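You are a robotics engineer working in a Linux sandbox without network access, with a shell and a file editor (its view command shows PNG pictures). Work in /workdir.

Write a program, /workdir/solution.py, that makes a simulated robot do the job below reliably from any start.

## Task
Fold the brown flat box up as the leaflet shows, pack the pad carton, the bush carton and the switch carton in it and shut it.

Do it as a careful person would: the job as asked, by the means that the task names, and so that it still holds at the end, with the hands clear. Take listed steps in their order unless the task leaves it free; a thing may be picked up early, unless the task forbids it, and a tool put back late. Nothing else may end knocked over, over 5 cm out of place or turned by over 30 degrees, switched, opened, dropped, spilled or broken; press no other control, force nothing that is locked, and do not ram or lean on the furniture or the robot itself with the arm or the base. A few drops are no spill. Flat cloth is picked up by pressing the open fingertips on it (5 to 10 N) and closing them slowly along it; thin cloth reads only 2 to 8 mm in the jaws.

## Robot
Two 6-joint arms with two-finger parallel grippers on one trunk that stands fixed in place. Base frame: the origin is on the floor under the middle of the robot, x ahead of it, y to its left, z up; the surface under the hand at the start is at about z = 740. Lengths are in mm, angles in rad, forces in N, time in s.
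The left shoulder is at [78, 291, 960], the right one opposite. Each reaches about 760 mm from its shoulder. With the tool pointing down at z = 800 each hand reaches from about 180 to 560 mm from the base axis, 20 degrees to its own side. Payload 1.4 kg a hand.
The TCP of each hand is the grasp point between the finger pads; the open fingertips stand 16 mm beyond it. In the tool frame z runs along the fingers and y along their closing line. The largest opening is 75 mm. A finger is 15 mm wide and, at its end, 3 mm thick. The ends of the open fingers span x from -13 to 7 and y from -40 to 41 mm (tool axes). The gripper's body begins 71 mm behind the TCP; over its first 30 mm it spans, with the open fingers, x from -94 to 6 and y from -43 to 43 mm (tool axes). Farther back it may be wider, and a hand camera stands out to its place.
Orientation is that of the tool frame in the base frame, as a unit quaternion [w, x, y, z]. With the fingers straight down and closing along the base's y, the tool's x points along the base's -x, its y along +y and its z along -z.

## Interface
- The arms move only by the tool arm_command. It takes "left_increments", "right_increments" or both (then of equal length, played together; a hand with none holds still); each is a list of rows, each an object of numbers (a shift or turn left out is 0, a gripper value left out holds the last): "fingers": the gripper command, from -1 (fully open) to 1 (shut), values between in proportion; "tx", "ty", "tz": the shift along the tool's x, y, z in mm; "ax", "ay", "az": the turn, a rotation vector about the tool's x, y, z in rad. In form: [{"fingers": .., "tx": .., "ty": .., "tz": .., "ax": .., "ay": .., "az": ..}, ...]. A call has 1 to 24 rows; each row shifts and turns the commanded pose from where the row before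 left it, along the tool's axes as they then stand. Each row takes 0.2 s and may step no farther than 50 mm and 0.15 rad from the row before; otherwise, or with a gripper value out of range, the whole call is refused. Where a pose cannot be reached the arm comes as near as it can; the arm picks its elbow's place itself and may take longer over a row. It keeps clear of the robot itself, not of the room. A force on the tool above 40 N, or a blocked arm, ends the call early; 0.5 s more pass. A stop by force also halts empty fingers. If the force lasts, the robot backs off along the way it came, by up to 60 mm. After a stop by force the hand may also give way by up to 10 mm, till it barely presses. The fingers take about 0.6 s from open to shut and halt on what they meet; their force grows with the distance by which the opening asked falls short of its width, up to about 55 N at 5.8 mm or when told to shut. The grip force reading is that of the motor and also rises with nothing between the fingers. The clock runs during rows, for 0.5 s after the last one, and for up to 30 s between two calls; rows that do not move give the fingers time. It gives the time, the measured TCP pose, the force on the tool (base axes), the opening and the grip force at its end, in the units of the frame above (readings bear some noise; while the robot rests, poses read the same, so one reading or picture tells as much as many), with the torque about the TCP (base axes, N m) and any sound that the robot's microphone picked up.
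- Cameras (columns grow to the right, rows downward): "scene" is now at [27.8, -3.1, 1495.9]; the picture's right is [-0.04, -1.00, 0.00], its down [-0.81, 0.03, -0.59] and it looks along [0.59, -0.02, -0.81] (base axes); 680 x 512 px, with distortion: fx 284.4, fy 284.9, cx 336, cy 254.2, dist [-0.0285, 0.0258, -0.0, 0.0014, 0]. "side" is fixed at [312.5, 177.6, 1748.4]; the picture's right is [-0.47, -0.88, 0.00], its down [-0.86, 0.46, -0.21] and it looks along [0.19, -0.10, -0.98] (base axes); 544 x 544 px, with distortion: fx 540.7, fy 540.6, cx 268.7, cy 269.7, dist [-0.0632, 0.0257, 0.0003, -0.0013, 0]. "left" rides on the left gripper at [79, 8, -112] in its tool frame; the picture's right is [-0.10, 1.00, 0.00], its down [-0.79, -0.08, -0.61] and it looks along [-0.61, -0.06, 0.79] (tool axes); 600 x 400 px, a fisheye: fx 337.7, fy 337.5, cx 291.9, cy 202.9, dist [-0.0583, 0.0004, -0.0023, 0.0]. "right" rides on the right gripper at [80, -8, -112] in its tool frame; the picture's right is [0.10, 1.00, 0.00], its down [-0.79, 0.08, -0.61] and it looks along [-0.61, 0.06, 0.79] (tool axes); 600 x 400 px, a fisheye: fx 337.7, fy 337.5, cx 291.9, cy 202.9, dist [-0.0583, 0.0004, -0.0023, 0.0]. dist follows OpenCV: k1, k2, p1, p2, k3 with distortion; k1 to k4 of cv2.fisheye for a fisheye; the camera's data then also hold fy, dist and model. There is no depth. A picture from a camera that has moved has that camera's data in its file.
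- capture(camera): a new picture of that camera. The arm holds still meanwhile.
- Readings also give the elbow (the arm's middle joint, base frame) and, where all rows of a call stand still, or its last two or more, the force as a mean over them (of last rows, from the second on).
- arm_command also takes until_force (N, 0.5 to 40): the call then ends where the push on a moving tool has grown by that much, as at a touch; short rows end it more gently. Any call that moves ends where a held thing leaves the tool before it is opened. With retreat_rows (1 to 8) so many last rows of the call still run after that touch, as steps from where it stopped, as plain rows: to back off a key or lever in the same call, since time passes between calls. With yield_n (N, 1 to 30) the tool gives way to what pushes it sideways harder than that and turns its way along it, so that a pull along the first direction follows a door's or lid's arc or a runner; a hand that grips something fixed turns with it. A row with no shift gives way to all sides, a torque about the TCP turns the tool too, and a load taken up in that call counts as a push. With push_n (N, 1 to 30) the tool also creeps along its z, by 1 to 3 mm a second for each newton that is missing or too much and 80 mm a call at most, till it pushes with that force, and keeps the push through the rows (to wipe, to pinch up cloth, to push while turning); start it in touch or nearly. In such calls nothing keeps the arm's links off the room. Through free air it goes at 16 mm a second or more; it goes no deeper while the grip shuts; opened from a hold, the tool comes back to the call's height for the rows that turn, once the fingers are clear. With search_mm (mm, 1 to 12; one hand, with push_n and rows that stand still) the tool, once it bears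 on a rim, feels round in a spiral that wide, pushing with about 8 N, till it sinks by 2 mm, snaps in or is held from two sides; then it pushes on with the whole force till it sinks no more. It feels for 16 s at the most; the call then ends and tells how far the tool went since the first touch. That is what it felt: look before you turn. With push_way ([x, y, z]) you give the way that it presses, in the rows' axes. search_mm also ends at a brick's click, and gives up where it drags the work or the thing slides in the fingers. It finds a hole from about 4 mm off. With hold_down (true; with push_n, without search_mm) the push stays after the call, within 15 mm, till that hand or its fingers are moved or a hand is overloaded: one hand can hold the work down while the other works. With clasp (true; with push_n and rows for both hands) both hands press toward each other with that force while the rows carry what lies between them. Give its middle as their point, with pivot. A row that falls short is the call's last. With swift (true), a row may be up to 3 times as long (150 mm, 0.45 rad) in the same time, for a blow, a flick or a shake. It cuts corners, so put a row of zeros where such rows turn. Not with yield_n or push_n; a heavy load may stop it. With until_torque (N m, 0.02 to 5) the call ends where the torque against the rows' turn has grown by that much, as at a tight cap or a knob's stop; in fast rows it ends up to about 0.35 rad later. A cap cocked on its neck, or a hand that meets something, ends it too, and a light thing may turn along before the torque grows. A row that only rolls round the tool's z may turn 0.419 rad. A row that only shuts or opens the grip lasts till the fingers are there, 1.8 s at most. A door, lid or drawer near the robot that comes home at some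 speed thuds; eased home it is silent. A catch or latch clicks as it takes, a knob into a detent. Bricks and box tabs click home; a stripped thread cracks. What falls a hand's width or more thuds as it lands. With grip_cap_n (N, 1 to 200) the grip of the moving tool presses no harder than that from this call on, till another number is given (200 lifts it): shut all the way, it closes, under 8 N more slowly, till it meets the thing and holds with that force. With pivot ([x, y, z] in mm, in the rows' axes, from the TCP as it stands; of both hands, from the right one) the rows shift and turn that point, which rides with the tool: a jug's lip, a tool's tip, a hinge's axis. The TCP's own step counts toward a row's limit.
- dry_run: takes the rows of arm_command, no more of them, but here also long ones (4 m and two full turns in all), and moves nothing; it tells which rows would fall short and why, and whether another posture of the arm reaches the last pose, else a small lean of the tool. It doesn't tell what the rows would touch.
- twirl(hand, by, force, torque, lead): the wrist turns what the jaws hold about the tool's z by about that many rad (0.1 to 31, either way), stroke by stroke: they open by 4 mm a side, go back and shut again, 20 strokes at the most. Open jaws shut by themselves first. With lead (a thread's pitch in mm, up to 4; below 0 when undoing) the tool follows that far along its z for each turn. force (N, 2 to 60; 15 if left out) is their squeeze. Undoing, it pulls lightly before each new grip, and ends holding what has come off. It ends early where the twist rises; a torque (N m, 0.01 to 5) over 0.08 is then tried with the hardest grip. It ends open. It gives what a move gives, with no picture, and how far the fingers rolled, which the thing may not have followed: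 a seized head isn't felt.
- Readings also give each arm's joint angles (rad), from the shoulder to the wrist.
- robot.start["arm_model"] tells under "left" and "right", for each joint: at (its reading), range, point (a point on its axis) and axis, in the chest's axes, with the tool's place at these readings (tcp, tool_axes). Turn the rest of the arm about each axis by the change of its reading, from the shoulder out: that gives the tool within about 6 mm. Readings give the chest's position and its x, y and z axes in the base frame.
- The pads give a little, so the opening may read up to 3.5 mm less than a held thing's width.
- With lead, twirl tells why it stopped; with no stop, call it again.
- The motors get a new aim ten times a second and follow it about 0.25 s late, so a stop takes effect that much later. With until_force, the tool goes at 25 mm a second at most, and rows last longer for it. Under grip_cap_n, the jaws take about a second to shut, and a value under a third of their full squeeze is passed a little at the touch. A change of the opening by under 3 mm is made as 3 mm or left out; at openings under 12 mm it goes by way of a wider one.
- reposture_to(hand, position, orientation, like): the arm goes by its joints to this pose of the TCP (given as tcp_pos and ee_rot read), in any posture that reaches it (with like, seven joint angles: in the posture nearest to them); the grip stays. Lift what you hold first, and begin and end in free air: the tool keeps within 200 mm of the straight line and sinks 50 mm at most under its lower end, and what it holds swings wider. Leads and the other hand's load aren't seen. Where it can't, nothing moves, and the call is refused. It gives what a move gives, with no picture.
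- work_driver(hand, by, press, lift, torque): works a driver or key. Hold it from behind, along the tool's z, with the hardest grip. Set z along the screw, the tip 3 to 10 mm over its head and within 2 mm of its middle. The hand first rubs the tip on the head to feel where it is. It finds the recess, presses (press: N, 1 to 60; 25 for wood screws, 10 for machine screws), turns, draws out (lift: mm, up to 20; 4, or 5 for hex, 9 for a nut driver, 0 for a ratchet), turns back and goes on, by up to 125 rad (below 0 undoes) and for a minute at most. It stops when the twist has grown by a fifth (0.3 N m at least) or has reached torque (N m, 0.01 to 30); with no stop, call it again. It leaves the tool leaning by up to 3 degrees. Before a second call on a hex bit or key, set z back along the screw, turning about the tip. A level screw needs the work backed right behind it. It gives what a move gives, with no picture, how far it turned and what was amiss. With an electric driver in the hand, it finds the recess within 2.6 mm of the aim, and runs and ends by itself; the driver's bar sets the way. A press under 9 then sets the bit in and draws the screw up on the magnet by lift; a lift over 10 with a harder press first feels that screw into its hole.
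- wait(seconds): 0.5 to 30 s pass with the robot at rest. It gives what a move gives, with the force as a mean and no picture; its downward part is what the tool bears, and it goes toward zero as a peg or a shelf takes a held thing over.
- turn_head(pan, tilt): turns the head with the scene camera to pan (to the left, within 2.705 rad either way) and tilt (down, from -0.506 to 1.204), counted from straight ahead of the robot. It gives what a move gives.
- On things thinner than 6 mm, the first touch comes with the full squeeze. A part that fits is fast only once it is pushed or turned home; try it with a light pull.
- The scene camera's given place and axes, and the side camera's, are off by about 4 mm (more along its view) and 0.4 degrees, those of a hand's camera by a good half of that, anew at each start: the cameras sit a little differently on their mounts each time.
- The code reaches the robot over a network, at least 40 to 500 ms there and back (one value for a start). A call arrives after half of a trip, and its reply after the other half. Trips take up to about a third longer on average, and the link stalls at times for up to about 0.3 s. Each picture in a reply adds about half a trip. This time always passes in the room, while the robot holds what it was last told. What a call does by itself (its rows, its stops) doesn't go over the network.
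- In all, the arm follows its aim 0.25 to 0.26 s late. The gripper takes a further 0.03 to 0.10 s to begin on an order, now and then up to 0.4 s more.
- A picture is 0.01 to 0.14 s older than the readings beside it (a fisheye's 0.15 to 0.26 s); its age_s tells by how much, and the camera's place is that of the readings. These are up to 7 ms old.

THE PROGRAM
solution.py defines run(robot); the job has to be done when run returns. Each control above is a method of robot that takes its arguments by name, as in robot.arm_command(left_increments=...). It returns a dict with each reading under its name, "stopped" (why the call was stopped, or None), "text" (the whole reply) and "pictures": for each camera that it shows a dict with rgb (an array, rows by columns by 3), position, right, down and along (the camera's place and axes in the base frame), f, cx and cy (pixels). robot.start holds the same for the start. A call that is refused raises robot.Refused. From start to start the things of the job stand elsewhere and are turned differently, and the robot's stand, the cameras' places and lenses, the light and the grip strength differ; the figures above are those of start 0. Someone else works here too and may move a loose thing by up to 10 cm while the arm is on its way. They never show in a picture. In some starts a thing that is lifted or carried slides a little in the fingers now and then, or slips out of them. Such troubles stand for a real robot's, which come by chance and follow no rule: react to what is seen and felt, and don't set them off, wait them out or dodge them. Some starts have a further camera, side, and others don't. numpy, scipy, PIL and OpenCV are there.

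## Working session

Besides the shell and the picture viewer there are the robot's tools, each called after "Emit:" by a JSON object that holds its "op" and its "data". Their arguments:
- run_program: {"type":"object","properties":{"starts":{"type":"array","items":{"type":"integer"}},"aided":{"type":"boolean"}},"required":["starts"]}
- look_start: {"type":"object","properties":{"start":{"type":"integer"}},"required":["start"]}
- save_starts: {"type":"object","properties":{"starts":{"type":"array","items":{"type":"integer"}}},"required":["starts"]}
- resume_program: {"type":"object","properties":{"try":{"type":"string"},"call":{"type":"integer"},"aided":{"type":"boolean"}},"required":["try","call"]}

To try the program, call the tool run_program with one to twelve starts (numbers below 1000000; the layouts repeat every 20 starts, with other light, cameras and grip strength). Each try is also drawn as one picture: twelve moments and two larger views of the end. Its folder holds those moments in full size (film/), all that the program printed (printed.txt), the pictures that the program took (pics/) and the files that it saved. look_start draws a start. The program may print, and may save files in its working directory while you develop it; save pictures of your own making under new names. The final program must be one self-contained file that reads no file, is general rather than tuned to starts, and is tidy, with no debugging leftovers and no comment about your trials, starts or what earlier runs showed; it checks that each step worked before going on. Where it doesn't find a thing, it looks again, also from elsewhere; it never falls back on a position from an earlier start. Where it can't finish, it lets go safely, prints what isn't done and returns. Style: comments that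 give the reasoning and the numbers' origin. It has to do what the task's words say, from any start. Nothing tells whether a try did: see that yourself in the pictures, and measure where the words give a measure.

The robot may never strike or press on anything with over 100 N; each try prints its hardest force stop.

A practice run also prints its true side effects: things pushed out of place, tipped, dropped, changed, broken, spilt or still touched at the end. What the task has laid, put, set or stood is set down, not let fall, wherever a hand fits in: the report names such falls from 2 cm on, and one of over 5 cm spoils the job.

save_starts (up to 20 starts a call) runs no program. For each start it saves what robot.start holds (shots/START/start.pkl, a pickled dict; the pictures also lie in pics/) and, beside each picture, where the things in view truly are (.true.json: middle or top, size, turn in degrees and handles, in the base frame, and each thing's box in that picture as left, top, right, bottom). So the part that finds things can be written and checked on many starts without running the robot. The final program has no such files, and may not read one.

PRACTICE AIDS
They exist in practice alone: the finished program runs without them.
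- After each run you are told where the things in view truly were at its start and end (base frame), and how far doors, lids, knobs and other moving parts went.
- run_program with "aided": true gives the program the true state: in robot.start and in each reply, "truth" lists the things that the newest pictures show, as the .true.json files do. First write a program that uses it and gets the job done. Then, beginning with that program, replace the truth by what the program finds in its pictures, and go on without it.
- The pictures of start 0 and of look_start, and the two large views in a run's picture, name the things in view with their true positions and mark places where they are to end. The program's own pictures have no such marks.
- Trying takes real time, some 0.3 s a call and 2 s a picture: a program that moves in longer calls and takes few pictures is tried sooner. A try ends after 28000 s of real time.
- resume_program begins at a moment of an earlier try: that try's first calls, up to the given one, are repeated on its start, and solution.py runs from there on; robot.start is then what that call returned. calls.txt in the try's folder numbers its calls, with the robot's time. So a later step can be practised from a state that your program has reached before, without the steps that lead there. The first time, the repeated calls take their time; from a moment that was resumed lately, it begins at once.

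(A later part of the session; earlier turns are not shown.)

```bash
cd /workdir; cat dev/h.py dev/s1.py dev/chk.sh dev/last.sh; cat dev/x27.py; cat solution.py
```

```text
# dev harness: logging, truth, checkpoints
import glob, pickle, json, sys, time, os
for _f in sorted(glob.glob('/workdir/src/*.py')): exec(compile(open(_f).read(),_f,'exec'))
np.set_printoptions(suppress=True,precision=1,linewidth=200)
_log=open('log.txt','w')
def LOG(*a): print(*a,file=_log,flush=True)
SHORT={'front wall':'front','wall top':'top','inner wall':'inner','back wall':'back','lid':'lid','lid flap':'flap','right side':('side',1),'left side':('side',-1),'right lid wing':('wing',1),'left lid wing':('wing',-1),
 'right back ear':('ear',1,1),'right front ear':('ear',1,-1),'left back ear':('ear',-1,1),'left front ear':('ear',-1,-1)}
def nm(k): return k if isinstance(k,str) else k[0][0]+''.join('+-'[s<0] for s in k[1:])
class Spy:
    def __init__(s,r): s.r=r; s.start=r.start; s.Refused=r.Refused; s.n=0; s.last=r.start; s.T={}; s.told={}; s.note(r.start)
    def note(s,rep):
        s.last=rep
        for t in rep.get('truth',[]): s.T[t['name']]=t
        s.fresh={t['name'] for t in rep.get('truth',[])}
    def __getattr__(s,k):
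        f=getattr(s.r,k)
        def g(**kw):
            s.n+=1; rep=f(**kw)
            if k!='dry_run':
                s.note(rep)
                for l in rep['text'].split('\n'):
                    if any(w in l for w in('sound','short','stopped','reach','click','hear','thud')) and 'held thing' not in l: LOG('   !',s.n,l[:70 if 'held thing' in l else 200])
            return rep
        return g
    def angles(s): return {k:s.T['brown flat box '+n].get('now',0) for n,k in SHORT.items() if 'brown flat box '+n in s.fresh}
    def box(s):
        t=s.T.get('brown flat box'); return None if t is None else vec(*t['centre'][:2],t['yaw'])
    def say(s):
        t=s.T.get('brown flat box',{}); b='box %s %s t%s '%([int(v) for v in t['centre']],t['yaw'],t['tilt']) if t else ''; b,s.lb=(b if b!=vars(s).get('lb') else ''),b
        return ('#%d '%s.n)+b+' '.join('%s=%.0f'%(nm(k),v) for k,v in s.angles().items() if abs(v-s.told.get(k,0))>1.5 and not s.told.update({k:v}))
def plain(o): return {k:v for k,v in vars(o).items() if not isinstance(v,(Belief,Arm,Spy,Cell)) and k not in('arms','robot','step') and not callable(v)}
def checkpoint(c,name):
    d=dict(n=c.robot.n,cell=plain(c),refs={k:v.name for k,v in vars(c).items() if isinstance(v,Arm)},belief=plain(c.belief),left=plain(c.left),right=plain(c.right))
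    pickle.dump(d,open(name+'.pkl','wb')); LOG('CHECKPOINT',name,'call',c.robot.n,'t',c.robot.last.get('t'))
def restore(robot,path,cls=None):
    d=pickle.load(open('/workdir/runs/'+path+'.pkl','rb')); c=object.__new__(cls or Cell); vars(c).update(d['cell']); c.robot=robot; robot.n=d['n']
    c.belief=Belief(); vars(c.belief).update(d['belief'])
    for h in('left','right'):
        a=object.__new__(Arm); vars(a).update(d[h]); a.belief=c.belief; setattr(c,h,a)
    c.arms=(c.left,c.right)
    for k,v in d['refs'].items(): setattr(c,k,getattr(c,v))
    return c
def overlay(pic,shape):
    im=pic.rgb.copy()
    for u in silhouette(shape,pic)[2]:
        if np.abs(u).max()<2000: cv2.circle(im,(int(round(u[0])),int(round(u[1]))),1,(255,0,0),-1)
    return im
def save(name,im): cv2.imwrite(name+'.png',im[...,::-1])
def guarded(fn,c):
    import traceback
    try: fn(c)
    except (Exception,SystemExit): LOG(traceback.format_exc()[-400:])
DOWN=hand_axes(-UP,vec(-1,0,0))
def W(c,x,y,z=0):
    sh=c.belief.shape(); return sh.origin+sh.axes@vec(x,y,z)
def hold(c,a,at,axes,force=16):
    c.go(a,Step(at-axes[:,2]*110,axes,opening=0,speed=230),Step(at+UP*12,axes))
    c.go(a,Step(at,axes,speed=30),Step(at,axes,force=-UP*force,speed=60))
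    return at,axes
def side_try(c,a,hold_at,sx,y,lean,pitch,cam,H,D,opening=50,stepwise=False,angles=(10,20,30,40)):
    h=c.other(a); sh=c.belief.shape(); out=sh.axes[:,0]*sx; hinge=W(c,101.5*sx,y,1.5); R=50.9
    along=-UP*np.cos(lean*DEG)-out*np.sin(lean*DEG); axes=hand_axes(along,vec(0,cam,0)-out*(out@vec(0,cam,0)))@rot(vec(0,pitch*DEG,0))
    pt=vec(-4*np.sign(pitch),np.sign(axes[:,1]@out)*opening/2,15)
    P=lambda r,t:hinge+r*(out*np.cos(t*DEG)+UP*np.sin(t*DEG))
    e=P(R,0)-UP*1.5
    c.go(a,Step(e+out*10+UP*90,axes,pt,opening,speed=230),Step(e+out*10+UP*12,axes,pt))
    c.look(a)
    def both(*sts):
        c.move({a:sts,h:[Step(*hold_at,force=-UP*16-.4*(s.force*vec(1,1,0)),speed=200) for s in sts]})
        LOG('  tip',(a.where(pt)-hinge)@np.array([out,np.cross(UP,out),UP]).T,'want',(sts[-1].at-hinge)@np.array([out,np.cross(UP,out),UP]).T,'F',a.felt@np.array([out,np.cross(UP,out),UP]).T,c.robot.say())
    both(Step(e+out*8,axes,pt,force=-UP*3,speed=30))
    both(Step(e,axes,pt,force=-UP*D-out*(H+D*.5),speed=20))
    sts=[]
    for t in angles:
        T=.33*DEG*min(t,.365*t+10.8)/.051; radial=out*np.cos(t*DEG)+UP*np.sin(t*DEG); tang=-out*np.sin(t*DEG)+UP*np.cos(t*DEG)
        sts.append(Step(P(R,t)-UP*1.5,axes,pt,force=-radial*H*(1-t/100)+tang*T,speed=200))
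    if stepwise:
        for s in sts: both(s)
    else: both(*sts)
    return axes,pt,P,out,both
def press_axes(a,at,roll=0):
    r=np.linalg.norm((at-a.foot)[:2]); return easy_axes(a,at,np.clip((r-430)/4.3,0,30),roll)
def drag(c,goal,spots,force=9):
    start=c.belief.mean[:3].copy(); change=goal-start; change[2]=wrap(change[2])
    def at(a,s): p=start+change*s; return vec(p[0],p[1],TABLE+CARD)+rot(UP*p[2])@vec(*spots[a],0)
    st=lambda a,s,h=0,**k:Step(at(a,s)+UP*h,press_axes(a,at(a,s),30),**k)
    c.move({a:[st(a,0,120,opening=0,speed=230),st(a,0,12)] for a in spots})
    n=int(max(np.linalg.norm(at(a,1)-at(a,0)) for a in spots)/12)+1
    P={}
    for a in spots:
        P[a]=[st(a,0,speed=30),st(a,0,force=-UP*force,speed=60)]
        for i in range(1,n+1): P[a].append(st(a,i/n,force=force*(.72*unit(at(a,i/n)-at(a,(i-1)/n))-UP),speed=70))
        P[a]+=[st(a,1,force=-UP*force),st(a,1,0,speed=60),st(a,1,15,speed=60),st(a,1,130)]
    c.move(P); c.belief.mean[:3]=start+change; c.belief.shaken(10,3)
def park(c,*arms): c.move({a:[Step(vec(300,420*a.side,950),DOWN,speed=230)] for a in arms or c.arms})
class Fold:
    # a crease seen from its end: place(r, angle), with the stiffness of the crease
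    def __init__(s,c,x,y,out,k):
        s.c,s.xy,s.o,s.k=c,(x,y),vec(*out,0),k; s.refresh()
    def refresh(s):
        s.hinge=W(s.c,*s.xy,1.5); s.out=s.c.belief.shape().axes@s.o; s.M=np.array([s.out,np.cross(UP,s.out),UP]).T
    def rad(s,t): return s.out*np.cos(t*DEG)+UP*np.sin(t*DEG)
    def tan(s,t): return s.rad(t+90)
    def at(s,r,t): return s.hinge+r*s.rad(t)-1.5*s.tan(t)
    def T(s,t): return s.k*DEG*min(t,.365*t+10.8)*1000
    def axes(s,lean,cam,pitch=0):
        return hand_axes(-UP*np.cos(lean*DEG)-s.out*np.sin(lean*DEG),cam-s.out*(s.out@cam))@rot(vec(0,pitch*DEG,0))
    def pad(s,axes,opening,x=0): return vec(x,np.sign(axes[:,1]@s.out)*opening/2,15)
    def say(s,a,pt,*w): LOG('  ',*w,(a.where(pt)-s.hinge)@s.M,'F',a.felt@s.M,s.c.robot.say())
def approach(c,a,f,axes,pt,op,R,D,H,gap=6):
    e=f.at(R,0); c.go(a,Step(e+f.out*gap+UP*70,axes,pt,op,speed=230),Step(e+f.out*gap+UP*12,axes,pt))
    c.belief.shaken(3,1); c.look(a); f.refresh(); e=f.at(R,0)
    c.go(a,Step(e+f.out*gap-UP,axes,pt,force=-UP*4,speed=25)); dz=(a.where(pt)-e)[2]; f.hinge=f.hinge+UP*dz; e=f.at(R,0); f.say(a,pt,'touch dz %.1f'%dz)
    c.go(a,Step(e+f.out*gap,axes,pt,force=-UP*D-f.out*2,speed=25),Step(e,axes,pt,force=-UP*D-f.out*(H+D*.4),speed=20)); f.say(a,pt,'in')
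def unhold(c,a,ha): c.go(a,Step(*ha,speed=60),Step(ha[0]+UP*15,ha[1],speed=60),Step(ha[0]-ha[1][:,2]*110,ha[1]))
def eased(a,at,axes,pt=TIP,margin=.15):
    # tilt the hand away from its foot until the pose is well in reach
    away=unit((at-a.foot)*(1,1,0))
    for t in range(0,60,4):
        ax=rot(np.cross(away,UP)*t*DEG)@axes; e=a.error(a.goal_joints)
        if a.solve(at-ax@pt-e[:3],rot(-e[3:])@ax)[1]>margin: return ax
    return axes
def hold(c,a,at,axes,force=16):
    up=at-axes[:,2]*90
    c.go(a,Step(up,eased(a,up,axes),opening=0,speed=230),Step(at+UP*12,axes))
    c.go(a,Step(at,axes,speed=30),Step(at,axes,force=-UP*force,speed=60))
    return at,axes
def unhold(c,a,ha):
    up=ha[0]-ha[1][:,2]*90; c.go(a,Step(*ha,speed=60),Step(ha[0]+UP*15,ha[1],speed=60),Step(up,eased(a,up,ha[1])))
def lowest_corner(axes,op):
    P=np.array([(x,s*(op/2+t),16) for x in(-5,7) for t in(0,2.5) for s in(1,-1)]); return P[(P@axes[2]).argmin()]
def touch(c,a,at,axes,pt,op):
    c.go(a,Step(at+UP*4,axes,pt,speed=40),Step(at-UP*2,axes,pt,force=-UP*2,speed=20))
    low=lowest_corner(axes,op); z=a.where(low)[2]-TABLE; lag=(a.where(pt)-at)[2]+2
    J=a.errors(a.joints); J=(J[:3]-skew(a.pose()[1]@low)@J[3:])[2:]
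    if 'Off' not in globals(): c.belief.measure(ARMS[a.name],J,J@c.belief.mean[ARMS[a.name]]-z-.05*a.felt[2],.4)
    LOG('   touch z %.1f lag %.1f F %s -> %.1f'%(z,lag,a.felt,a.where(low)[2]-TABLE))
def approach(c,a,f,axes,pt,op,R,D,H,gap=6):
    dz=((pt-lowest_corner(axes,op))@axes[2])*UP
    e=f.at(R,0); c.go(a,Step(e+f.out*gap+UP*70,axes,pt,op,speed=230),Step(e+f.out*gap+UP*12,axes,pt))
    c.belief.shaken(3,1); c.look(a); f.refresh(); e=f.at(R,0)+dz
    touch(c,a,e+f.out*gap,axes,pt,op)
    c.go(a,Step(e+f.out*gap+UP*4,axes,pt,speed=30),Step(e+f.out*3,axes,pt,force=-UP*D,speed=20),Step(e,axes,pt,force=-UP*D-f.out*(H+D*.8),speed=20)); f.say(a,pt,'in')
def hover(c,a,at,axes):
    up=at-axes[:,2]*90; c.go(a,Step(up,eased(a,up,axes),opening=0,speed=230),Step(at+UP*8,axes))
def press(c,a,at,axes,force): c.go(a,Step(at,axes,speed=30),Step(at,axes,force=-UP*force,speed=60)); return at,axes
def meet(c,a,f,axes,pt,op,R,gap=6,nudge=3):
    dz=((pt-lowest_corner(axes,op))@axes[2])*UP
    e=f.at(R,0); c.go(a,Step(e+f.out*gap+UP*70,axes,pt,op,speed=230),Step(e+f.out*gap+UP*12,axes,pt))
    c.belief.shaken(3,1); c.look(a); f.refresh(); e=f.at(R,0)+dz
    touch(c,a,e+f.out*gap,axes,pt,op)
    c.go(a,Step(e+f.out*gap+UP*4,axes,pt,speed=30),Step(e+f.out*gap+UP*1,axes,pt,speed=20),Step(e-f.out*nudge+UP*.7,axes,pt,speed=25)); f.say(a,pt,'nudged')
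    c.go(a,Step(e-f.out*nudge,axes,pt,force=-UP*2,speed=25)); f.say(a,pt,'down')
    shift=(a.where(pt)-e)*(1,1,0); c.belief.mean[:2]+=(f.out*(shift@f.out))[:2]; f.hinge=f.hinge+shift+dz
def drag(c,goal,spots,force=9):
    start=c.belief.mean[:3].copy(); change=goal-start; change[2]=wrap(change[2])
    def at(a,s): p=start+change*s; return vec(p[0],p[1],TABLE+CARD)+rot(UP*p[2])@vec(*spots[a],0)
    st=lambda a,s,h=0,o=ZERO,**k:Step(at(a,s)+UP*h+o,press_axes(a,at(a,s),30),**k)
    c.move({a:[st(a,0,100,opening=0,speed=230),st(a,0,12),st(a,0,speed=30),st(a,0,force=-UP*force,speed=60)] for a in spots})
    off={a:(a.where()-at(a,0))*(1,1,0) for a in spots}
    n=int(max(np.linalg.norm(at(a,1)-at(a,0)) for a in spots)/12)+1
    pull={a:.35*force*unit(at(a,1)-at(a,1-1/n)+1e-6) for a in spots}
    c.move({a:[st(a,i/n,o=off[a],force=.35*force*unit(at(a,i/n)-at(a,(i-1)/n)+1e-6)-UP*force,speed=70) for i in range(1,n+1)] for a in spots})
    for k in range(4):
        err={a:(at(a,1)+off[a]-a.where())*(1,1,0) for a in spots}; LOG('   drag',*err.values())
        if max(map(np.linalg.norm,err.values()))<4: break
        for a in spots: pull[a]=pull[a]+err[a]/8
        c.move({a:[st(a,1,o=off[a],force=pull[a]-UP*force,speed=20)] for a in spots})
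    o={a:off[a]-err[a] for a in spots}
    c.move({a:[st(a,1,o=o[a],force=-UP*force),st(a,1,o=o[a],speed=60),st(a,1,15,o=o[a],speed=60),st(a,1,130)] for a in spots}); c.belief.mean[:3]=start+change; c.belief.shaken(10,3)
# usage: chk.sh xN [extra python] -- offline check from the checkpoint FROM named in dev/xN.py; prints only tight spots
python3 -c "
exec(open('/workdir/dev/o.py').read()); exec(open('/workdir/dev/$1.py').read())
Off.picture=lambda *a:0; FakeRobot.box=lambda s:0
c=offline_from(FROM); body(c); $2" 2>&1 | grep -E "(plate|cmd|hands|table|box):(-|[0-9]([., ]|$)|1[0-2]([., ]|$))|lim:(-|0.0)|UNRE|^T|Error|File|xmax:-5[5-9]|xmax:-6|^>|grip at" | cut -c1-130 | head -${N:-14}
echo "exec(open('/workdir/dev/$1.py').read())" > /workdir/solution.py
d=$(ls -d /workdir/runs/* | tail -1); echo $d; cut -c1-${W:-170} $d/log.txt
exec(open('/workdir/dev/s4.py').read())
def body(c):
    L,R=c.arms; shut(c,L,R)
FROM='078_start13/packed'
def run(robot):
    c=restore(Spy(robot),FROM); guarded(body,c)
exec(open('/workdir/dev/x27.py').read())
```

```bash
cd /workdir; cat dev/s2.py
```

```text
if 'Off' not in globals(): exec(open('/workdir/dev/h.py').read())
exec(open('/workdir/dev/s1.py').read())
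ON='Off' not in globals()
def sync(c,*ks):
    for k in ks:
        if k in c.robot.angles(): c.belief.expect(k,c.robot.angles()[k],2)
def bel(c): return 'belief %s '%np.r_[c.belief.mean[:2],c.belief.mean[2]/DEG]+' '.join('%s=%.0f'%(nm(k),c.belief.angle(k)) for k in CREASES if abs(c.belief.angle(k))>2)
def stance(a,yaw,pitch):
    return hand_axes(-UP,rot(UP*yaw*DEG)@vec(1,0,0))@rot(vec(0,pitch*DEG,0))
def hover(c,a,at,axes,op=0,pt=TIP):
    up=at-axes[:,2]*90; c.go(a,Step(up,eased(a,up,axes,pt),pt,opening=op,speed=230),Step(at+UP*8,axes,pt))
def press(c,a,at,axes,force,pt=TIP): c.go(a,Step(at,axes,pt,speed=30),Step(at,axes,pt,force=-UP*force,speed=60)); return at,axes
def low_pt(axes,op,side):
    x=7 if axes[2,0]<0 else -5
    return vec(x,side*op/2,16)
def sweep(c,a,f,axes,pt,ts,where,force,extra=0.,tol=3,log=True):
    # follows an arc; what the tip lags is made up by more force along the arc
    for t in ts:
        for k in range(4):
            c.go(a,Step(where(t),axes,pt,force=force(t)+extra*f.tan(t),speed=120))
            err=where(t)-a.where(pt); lag=err@f.tan(t)
            if log: LOG('   t',t,'x %.1f lag %.1f rad %.1f side %.1f'%(extra,lag,-err@f.rad(t),err@f.M[:,1]),c.robot.say())
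            extra+=.8*lag/a.give(f.tan(t),pt)
            if lag<(tol if t==ts[-1] else 2.5*tol): break
    return extra
def stand(c,R,x,y,yaw,pitch,op=50):
    at=W(c,x,y,3); hx=stance(R,yaw,pitch); hp=low_pt(hx,0,0); hover(c,R,at,hx,op,hp); return at,hx,hp
def bear(c,R,h,force=17,side=ZERO):
    c.go(R,Step(*h,speed=30),Step(*h,force=-UP*force+side,speed=60))
def leave(c,R,h):
    at,hx,hp=h; up=at-hx[:,2]*90; c.go(R,Step(*h,speed=60),Step(at+UP*15,hx,hp,speed=60),Step(up,eased(R,up,hx,hp),hp))
def overfold(c,L,f,axes,pt,top,r=30):
    x=sweep(c,L,f,axes,pt,[t for t in (85,105,122,135) if t<top-6]+[top],lambda t:f.at(r,t),lambda t:f.T(t)/r*f.tan(t)-f.rad(t),-.5,tol=2)
    rest=.635*(top-17)
    c.go(L,*[Step(f.at(r+1,t),axes,pt,force=f.T(top)/r*f.tan(t)*max(0,t-rest-5)/(top-rest),speed=100) for t in np.linspace(top-15,rest-15,5)])
def ear(c,a,sx,sy,top=157,pitch=-30,quiet=True,lean=12,log=True):
    key=('ear',sx,sy); sh=c.belief.shape(); u=sh.axes[:,1]*sy; w=-sh.axes[:,0]*sx
    w,v=w*np.cos(lean*DEG)+UP*np.sin(lean*DEG),UP*np.cos(lean*DEG)-w*np.sin(lean*DEG); h=W(c,101.5*sx,68*sy,1.5)+v*41
    axes=hand_axes(-v,u)@rot(vec(0,pitch*DEG,0)); s=np.sign(axes[:,1]@w)
    def S(A,B,op,F=(0,0),z=0,**k): return Step(h+A*u+B*w+UP*z,axes,vec(-22,s*op/2,-6),op,force=F[0]*u+F[1]*w,**k)
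    def go(n,*sts):
        c.go(a,*sts)
        if log and (n=='pinch' or not quiet): d=a.where(sts[-1].point)-h; LOG('  ',n,vec(d@u,d@w,d@v),'op %.1f'%a.opening,'F',vec(a.felt@u,a.felt@w,a.felt@v),c.robot.say())
    o,R=sh.frames[key]; b0=min((o+R@vec(x*sx,y*sy,-1.5)-h)@w for x,y in((150,110),(110,127)))-14
    top_=S(45,b0,6,z=55,speed=230); top_.axes=eased(a,top_.at,axes,top_.point)
    go('down',top_,S(45,b0,6,z=2,speed=100))
    go('in',S(44,10,6,(0,.8),speed=80),S(33,30,30,(-.8,.8),speed=80),S(18,42,54,(-1.2,.5),speed=100))
    go('round',S(0,46,56,(-1.3,0),speed=100),S(-30,43,54,(-1.4,-.5),speed=100),S(-56,42,47,(-.7,0),speed=100))
    op=3+59*np.sin(top*DEG)
    go('pinch',S(-56,op-2,op,speed=40),S(-56,op-2,op))
    top_=S(-52,67,75,z=55,speed=230); top_.axes=eased(a,top_.at,axes,top_.point)
    go('back',S(-56,47,50,speed=40),S(-52,67,75,speed=40),S(-52,67,75),S(-52,67,75,z=20,speed=100),top_)
def flick(c,L,f,axes,op,r,H,ts,holder,rest,log=True):
    pt=low_pt(axes,op,np.sign(axes[:,1]@f.out))
    if abs(axes[2,0])<.05: pt[0]=1
    dz=((pt-lowest_corner(axes,op))@axes[2])*UP; e=f.at(r,0)+f.out*6; up=e+UP*70
    c.go(L,Step(up,eased(L,up,axes,pt),pt,op,speed=230),Step(e+UP*12,axes,pt)); c.belief.shaken(3,1); c.look(L); f.refresh(); e=f.at(r,0)+dz
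    touch(c,L,e+f.out*5,axes,pt,op); holder()
    c.go(L,Step(e,axes,pt,force=-f.out*min(H+1,5)-UP*3,speed=20),Step(e-UP*2,axes,pt,force=-f.out*min(H,4)-UP*5,speed=20),Step(e,axes,pt,force=-f.out*H-UP*2,speed=20)); f.say(L,pt,'H')
    top=ts[-1]; sweep(c,L,f,axes,pt,ts,lambda t:f.at(r,t),lambda t:-f.rad(t)*H+f.tan(t)*f.T(t)/r,1.,log=log)
    c.go(L,*[Step(f.at(r,t),axes,pt,force=-f.rad(t)*h+f.tan(t)*f.T(top)/r*(t-rest)/(top-rest),speed=200) for t,h in (((top+rest)/2,H*.7),(rest,H*.3))],Step(f.at(r+8,rest),axes,pt,speed=60)); f.say(L,pt,'down')
    return pt
def roll(c,L,f,cam,log=True):
    def S(u,z,lean,op,Fu=0,Fz=0,speed=100):
        axes=f.axes(lean,cam); return Step(f.hinge+u*f.out+z*UP,axes,vec(0,-np.sign(axes[:,1]@f.out)*op/2,15),op,Fu*f.out+Fz*UP,speed)
    def go(*sts,**k):
        c.go(L,*sts,**k); e=L.where(sts[-1].point)-sts[-1].at
        if log: LOG('  ',((sts[-1].at-f.hinge)@f.M)[::2],'err',e@f.M,'op %.1f'%L.opening,'F',L.felt@f.M,c.robot.say())
    go(S(100,65,10,40),S(125,50,36,4,speed=150),S(122,6.5,36,4))
    go(S(94,7,36,4,speed=60),S(64,18,36,4,-1,1.5))
    go(S(38,29,36,4,-2,2.5))
    go(S(20,40,36,4,-3,1.5),S(2,43,36,4,-3.7,0))
    go(S(0,58,36,4,-3,0),S(-14,68,36,20,-2,-.5))
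    go(S(-32,66,30,42,-1.5,-2.5))
    go(S(-37,55,24,44,0,-4))
    go(S(-35,40,14,39,0,-4.5))
    go(S(-25,27,6,28,0,-3))
    go(S(-15,22,0,17,0,-2))
    go(S(-8.8,21,0,10,0,-1))
    st=S(-8.8,21,0,10,0,-1); st.opening=0; go(st,st,st,grip_cap_n=25)
    st=S(-18.6,21,0,30); go(st,st)
    go(S(-18.6,90,0,30))
def comply(a,pt):
    _,axes,_,J=a.chain(a.joints); J=J[:3]-skew(axes@pt)@J[3:]; return (J/STIFFNESS)@J.T/1000
class Track:
    def __init__(s,c,a,f,log=True): s.c,s.a,s.f,s.log=c,a,f,log; s.x=ZERO
    def __call__(s,*sts,tol=5,n=2,**k):
        c,a,f=s.c,s.a,s.f
        for i in range(n):
            c.go(a,*[Step(t.at,t.axes,t.point,t.opening,(ZERO if t.force is None else t.force)+s.x,t.speed) for t in sts],**k); sts=sts[-1:]; t=sts[0]
            err=t.at-a.where(t.point)
            if s.log: LOG('  ',((t.at-f.hinge)@f.M)[::2].round(),'lag',err@f.M,'x',(s.x@f.M)[::2],'op %.1f'%a.opening,'F',(a.felt@f.M)[::2].round(),c.robot.say())
            s.x=s.x+.7*np.linalg.solve(comply(a,t.point)+np.eye(3),err)
            if np.linalg.norm(err)<tol: break
def roll(c,L,f,cam,t0,log=True):
    def S(u,z,lean,op,Fu=0,Fz=0,speed=100):
        axes=f.axes(lean,cam); return Step(f.hinge+u*f.out+z*UP,axes,vec(0,-np.sign(axes[:,1]@f.out)*op/2,15),op,Fu*f.out+Fz*UP,speed)
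    def E(t,d,F,gap=0):
        # the edge on the back of the shut fingers, d above their end
        return S(106*np.cos(t*DEG)-d*np.sin(20*DEG)+8+gap,106*np.sin(t*DEG)-d*np.cos(20*DEG),20,4,-F*np.sin(t*DEG),F*np.cos(t*DEG))
    c.go(L,S(112,80,10,40),E(t0+20,22,0,30),E(t0,22,0,10))
    go=Track(c,L,f,log)
    go(E(t0,22,0),E(35,22,.8),E(50,22,1.3))
    go(E(65,22,1.5),E(80,22,1.6),S(0,84,20,4,-2))
    go(S(-10,84,20,44,-4,-1))
    go(S(-20,75,20,44,-3,-2.5))
    go(S(-24,63,20,40,-1,-5)); go.x=ZERO
    go(S(-23,52,20,34,0,-8),tol=3,n=3); go.x=ZERO
    go(S(-20,61,20,32,0,-3),tol=3); go.x=ZERO
    go(S(-22,52,20,33,0,-7),tol=3)
    go(S(-27,44,16,34,0,-7))
    go(S(-27,34,10,32,0,-5))
    go.x=ZERO
    go(S(-22,26,4,25,0,-4),n=1); go.x=ZERO
    go(S(-15,21,0,17,0,-3),n=1); go.x=ZERO
    st=S(-8.8,18,0,10,0,-1); st.opening=0; go(st,st,st,grip_cap_n=200,n=1); go.x=ZERO
    st=S(-18.6,21,0,30); go(st,st,n=1); go.x=ZERO
    go(S(-18.6,90,0,30),n=1)
def raise_side(c,L,f,axes,pt,t0,top):
    d=min(12,f.at(51,t0)[2]-TABLE-1.5)
    where=lambda t:f.at(51,t)+axes[:,2]*np.interp(t,(25,70),(d,14))
    def force(t):
        eps=25-max(0,t-30)*.4
        return max(f.T(t),80)/51/np.sin((t+eps)*DEG)*f.rad(180-eps)
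    c.go(L,Step(where(t0)+f.out*7,axes,pt,speed=40),Step(where(t0),axes,pt,force=force(t0),speed=40)); f.say(L,pt,'on')
    sweep(c,L,f,axes,pt,(30,45,60),where,force,.5,log=False)
    f.k=.17; overfold(c,L,f,axes,pt,top); c.go(L,Step(f.at(35,70)+f.out*5+UP*50,axes,pt))
def side(c,sx,top=154):
    L,R=c.arms; key=('side',sx)
    h=stand(c,R,-40*sx,47,110 if sx<0 else 95,16)
    f=Fold(c,101.5*sx,-28,(sx,0),.24); axes=f.axes(6,vec(0,1,0),-30)
    pt=flick(c,L,f,axes,50,50.9,6,(8,18,28,36),lambda:bear(c,R,h,17,f.out*1.5),11,log=False)
    if ON and c.robot.angles()[key]<6: raise SystemExit
    raise_side(c,L,f,axes,pt,11,top); leave(c,R,h)
    c.belief.expect(key,85,12); c.belief.shaken(6,1.5)
    for sy in(1,-1): c.belief.expect(('ear',sx,sy),-8,8)
    LOG(c.look(L)[1],c.look(R)[1],bel(c),c.robot.say())
def roll2(c,L,f,cam,log=True):
    def S(u,z,lean,op,Fu=0,Fz=0,speed=100):
        axes=f.axes(lean,cam); return Step(f.hinge+u*f.out+z*UP,axes,vec(0,-np.sign(axes[:,1]@f.out)*op/2,15),op,Fu*f.out+Fz*UP,speed)
    c.go(L,S(45,130,10,54,speed=230),S(30,85,20,54))
    go=Track(c,L,f,log)
    go(S(10,70,20,54),S(-8,64,20,54,-.7,-1),S(-23,55,20,52,0,-2))
    go(S(-33,47,18,42,0,-3))
    go(S(-31,35,12,34,0,-3))
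    go(S(-23,25,5,25,0,-2.5)); go.x=ZERO
    go(S(-15,21,0,17,0,-2),n=1); go.x=ZERO
    st=S(-8.8,20,0,10,0,-1); st.opening=0; go(st,st,st,n=1,grip_cap_n=200); go.x=ZERO
    st=S(-18.6,21,0,30); go(st,st,n=1); go.x=ZERO
    go(S(-18.6,90,0,30),n=1)
def polar(f,p):
    u,_,z=(p-f.hinge)@f.M; r=np.hypot(u,z); return r,(np.arctan2(z,u)+np.arcsin(1.5/r))/DEG%360
def overfold(c,L,f,axes,pt,top,r=33,hold=0,log=True,start=85):
    x=ZERO; t=start
    for k in range(14):
        T=100+10*max(0,t-136); F=f.tan(t)*(T/r+x[1])+f.rad(t)*x[0]+f.M[:,1]*x[2]
        c.go(L,Step(f.at(r,t),axes,pt,force=F,speed=100))
        B=np.array([f.rad(t),f.tan(t),f.M[:,1]]); err=B@(f.at(r,t)-L.where(pt)); rr,tt=polar(f,L.where(pt))
        if log: LOG('   t %.0f is %.0f r %.0f'%(t,tt,rr),'x',x,'err',err,c.robot.say())
        x=x+.7*np.linalg.solve(B@comply(L,pt)@B.T+np.eye(3),err)*(.7,1 if t<136 else 2,.5)
        if tt>top-1.5: break
        t=min(top+1,tt+(20 if tt<120 else 8))
    if hold: c.pause(hold); LOG('   held',c.robot.say())
    rest=.635*(top-17)
    c.go(L,*[Step(f.at(r+1,t),axes,pt,force=100/r*f.tan(t)*max(0,t-rest-5)/(top-rest),speed=100) for t in np.linspace(top-15,rest-15,5)])
def servo(c,L,f,axes,pt,t,at,force,x,gain=(.7,.7,.5),log=True):
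    B=np.array([f.rad(t),f.tan(t),f.M[:,1]])
    c.go(L,Step(at,axes,pt,force=force+x@B,speed=120)); err=B@(at-L.where(pt)); rr,tt=polar(f,L.where(pt))
    if log: LOG('   t %.0f is %.0f r %.0f'%(t,(tt+90)%360-90,rr),'x',x,'err',err,'F',(B@L.felt).round(),c.robot.say())
    return x+gain*err/np.diag(B@comply(L,pt)@B.T),err,(tt+90)%360-90
def flick(c,L,f,axes,op,r,H,ts,holder,rest,log=True):
    pt=low_pt(axes,op,np.sign(axes[:,1]@f.out))
    if abs(axes[2,0])<.05: pt[0]=1
    dz=((pt-lowest_corner(axes,op))@axes[2])*UP; e=f.at(r,0)+f.out*6; up=e+UP*70
    c.go(L,Step(up,eased(L,up,axes,pt),pt,op,speed=230),Step(e+UP*12,axes,pt)); c.belief.shaken(3,1); c.look(L); f.refresh(); e=f.at(r,0)+dz
    touch(c,L,e+f.out*5,axes,pt,op); holder()
    c.go(L,Step(e,axes,pt,force=-f.out*min(H+1,5)-UP*3,speed=20),Step(e-UP*2,axes,pt,force=-f.out*min(H,4)-UP*5,speed=20),Step(e,axes,pt,force=-f.out*H-UP*2,speed=20)); f.say(L,pt,'H')
    top=ts[-1]; x=vec(0,1,0)
    for t in ts:
        for k in range(3):
            x,err,tt=servo(c,L,f,axes,pt,t,f.at(r,t),-f.rad(t)*H+f.tan(t)*f.T(min(t,17 if r<60 else 26))/r,x,(0,.8,.4),log)
            if err[1]<(3 if t==top else 7): break
    c.go(L,*[Step(f.at(r,t),axes,pt,force=-f.rad(t)*h+f.tan(t)*f.T(top)/r*(t-rest)/(top-rest),speed=200) for t,h in (((top+rest)/2,H*.7),(rest,H*.3))],Step(f.at(r+8,rest),axes,pt,speed=60)); f.say(L,pt,'down')
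    return pt
def overfold(c,L,f,axes,pt,top,hold=12,log=True):
    x=ZERO; t=80
    for k in range(12):
        r=np.interp(t,(100,135),(31,39)); T=95+11*max(0,t-136)
        x,err,tt=servo(c,L,f,axes,pt,t,f.at(r,t),f.tan(t)*T/r,x,(.5,.7 if t<136 else 1.5,.3),log); x[1]=min(x[1],3.5)
        if tt>top-1: break
        t=min(top+1,tt+(20 if tt<120 else 8))
    c.pause(hold); LOG('   held',c.robot.say())
    rest=.635*(top-17)
    c.go(L,*[Step(f.at(36,t),axes,pt,force=100/r*f.tan(t)*max(0,t-rest-5)/(top-rest),speed=100) for t in np.linspace(top-15,rest-15,5)])
def side(c,sx,top=148):
    L,R=c.arms; key=('side',sx)
    h=stand(c,R,-40*sx,47,110 if sx<0 else 95,16)
    f=Fold(c,101.5*sx,15 if sx>0 else -25,(sx,0),.33); axes=f.axes(6,vec(0,1,0),-30)
    pt=flick(c,L,f,axes,50,50.9,9 if sx>0 else 7,(10,23,38),lambda:bear(c,R,h,17,f.out*2.5),12,log=sx>0)
    if ON and c.robot.angles()[key]<6: raise SystemExit
    f=Fold(c,101.5*sx,-28,(sx,0),.24); c.go(L,Step(f.at(60,12),axes,pt))
    raise_side(c,L,f,axes,pt,11,top); leave(c,R,h)
    c.belief.expect(key,87,5); c.belief.shaken(6,1.5)
    for sy in(1,-1): c.belief.expect(('ear',sx,sy),-10,10)
    LOG(c.look(L)[1],c.look(R)[1],bel(c),c.robot.say())
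def raise_side(c,L,f,axes,pt,t0,top,log=True):
    d=min(12,f.at(51,t0)[2]-TABLE-1.5)
    where=lambda t:f.at(51,t)+axes[:,2]*np.interp(t,(25,70),(d,14))
    def force(t):
        eps=25-max(0,t-30)*.4
        return 90/np.interp(t,(65,80),(51,45))/np.sin((t+eps)*DEG)*f.rad(180-eps)
    c.go(L,Step(where(t0)+f.out*7,axes,pt,speed=40),Step(where(t0),axes,pt,force=force(t0),speed=40))
    x=vec(0,.5,0)
    for t in(30,48,66,84): x,err,tt=servo(c,L,f,axes,pt,t,where(t),force(t),x,(0,.6,0),log)
    r=np.clip(polar(f,L.where(pt))[0],30,38)
    for t in(102,120,137): x,err,tt=servo(c,L,f,axes,pt,t,f.at(r,t),f.tan(t)*95/r,x*(0,1,0),(0,.6,0),log)
    for T in range(220,660,70):
        t=max(t+.7,tt+1); x,err,tt=servo(c,L,f,axes,pt,t,f.at(r,t),f.tan(tt+12)*T/r,ZERO,log=log)
        if tt>top: break
    c.pause(12); LOG('   held',polar(f,L.where(pt)),c.robot.say())
    c.go(L,Step(f.at(r,t),axes,pt,force=f.tan(t)*100/r),*[Step(f.at(r,t),axes,pt,force=100/r*f.tan(t)*max(0,t-90)/60,speed=100) for t in np.linspace(135,72,5)],Step(f.at(35,70)+f.out*5+UP*50,axes,pt))
def reach_margin(a,at,axes,pt=TIP):
    e=a.error(a.goal_joints); return a.solve(at-axes@pt-e[:3],rot(-e[3:])@axes)[1]
def ear(c,a,sx,sy,top=158,lean=1,r=41,log=True):
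    key=('ear',sx,sy); sh=c.belief.shape(); u=sh.axes[:,1]*sy; w=-sh.axes[:,0]*sx
    w,v=w*np.cos(lean*DEG)+UP*np.sin(lean*DEG),UP*np.cos(lean*DEG)-w*np.sin(lean*DEG); h=W(c,101.5*sx,68*sy,1.5)+v*30
    d=lambda t:u*np.cos(t*DEG)+w*np.sin(t*DEG)
    t0=c.belief.angle(key)
    cands=[]; A=lambda t,s,p:hand_axes(-v,s*d(t))@rot(vec(0,p*DEG,0))
    for s in(1,-1):
        for p in(0,-10,10):
            ts=None
            for t in range(top,int(t0)-10,-8):
                if reach_margin(a,h+r*d(t),A(t,s,p))<.14: break
                ts=t
            if ts is not None: cands.append((max(ts,t0,0)+abs(p)*.5,ts,s,p))
    _,ts,s,p=min(cands); ts=max(ts,t0)
    def S(t,op,z=0,ta=None,F=0,**k): return Step(h+r*d(t)+v*z,A(t if ta is None else ta,s,p),TIP,op,F*d(t+90),**k)
    def go(n,*sts,**k):
        c.go(a,*sts,**k)
        if log: e=a.where()-sts[-1].at; LOG('  ',n,vec(e@u,e@w,e@v),'op %.1f'%a.opening,'F',vec(a.felt@u,a.felt@w,a.felt@v),c.robot.say())
    LOG('  ear',key,'from',t0,'grip at',ts,s,p)
    tm=(t0+ts)/2; op=min(75,40+(ts-t0)*.7)
    up=S(tm,op,70,ts,speed=230); up.axes=eased(a,up.at,up.axes)
    go('down',up,S(tm,op,0,ts,speed=80))
    go('at',S(ts,min(op,30),speed=40),S(ts,16),S(ts,16)); go('grip',S(ts,0),S(ts,0),S(ts,0))
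    go('half',*[S(t,0,speed=100) for t in np.linspace(ts,90,8)[1:]])
    go('top',*[S(t,0,speed=100) for t in np.linspace(90,top,6)[1:]])
    rest=.585*(top-17)
    up=S(rest,30,70,speed=230); up.axes=eased(a,up.at,up.axes)
    go('back',*[S(t,0,speed=100) for t in np.linspace(top,rest,6)[1:]],S(rest,30),S(rest,30),S(rest,30,30,speed=100),up)
def roll(c,L,f,cam,t0,log=True):
    def S(u,z,lean,op,Fu=0,Fz=0,speed=100,side=-1):
        axes=f.axes(lean,cam); return Step(f.hinge+u*f.out+z*UP,axes,vec(0,side*np.sign(axes[:,1]@f.out)*op/2,15),op,Fu*f.out+Fz*UP,speed)
    def O(z,lean,op,Fu,Fz): return S(1.5,z,lean,op,Fu,Fz,60,1)
    def E(t,d,F,gap=0):
        return S(106*np.cos(t*DEG)-d*np.sin(20*DEG)+8+gap,106*np.sin(t*DEG)-d*np.cos(20*DEG),20,4,-F*np.sin(t*DEG),F*np.cos(t*DEG))
    c.go(L,S(112,80,10,40),E(t0+20,22,0,30),E(t0,22,0,10))
    T=Track(c,L,f,log)
    def go(*s,**k): T(*s,n=1,**k); T.x=T.x*(0,0,0)
    go(E(t0,22,0),E(35,22,.8),E(50,22,1.3),E(65,22,1.5),E(80,22,1.6),S(0,84,20,4,-2))
    go(S(-10,84,25,44,-3,-1),S(-20,75,30,46,-3,-3))
    go(S(-24,63,35,44,-1,-5))
    go(S(-23,52,35,38,0,-8))
    def C(lean,op,Fu,Fz,d=31):
        st=S(1.5,52.5,lean,op,Fu,Fz,60,1); st.point=st.point-vec(0,0,d); return st
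    go(O(24,37,45,-3,-7),O(24,30,42,-3,-6),O(24,23,39,-4,-5))
    go(O(23,12,34,-5,-4))
    go(O(22,0,29,-6,-3))
    go(C(-8,30,-5,-1))
    go(C(-15,32,-4,0))
    go(C(-15,26,-4,0))
    go(C(-15,21,-4,0))
    go(C(-15,15,-4,0))
    go(C(-8,12,-4,-2))
    go(C(0,9,-4,-4))
    go(C(0,13,-4,-5))
    go(C(0,16,-4,-5))
    st=S(10,21,0,30,side=1); go(st,st)
    go(S(10,90,0,30,side=1))
```

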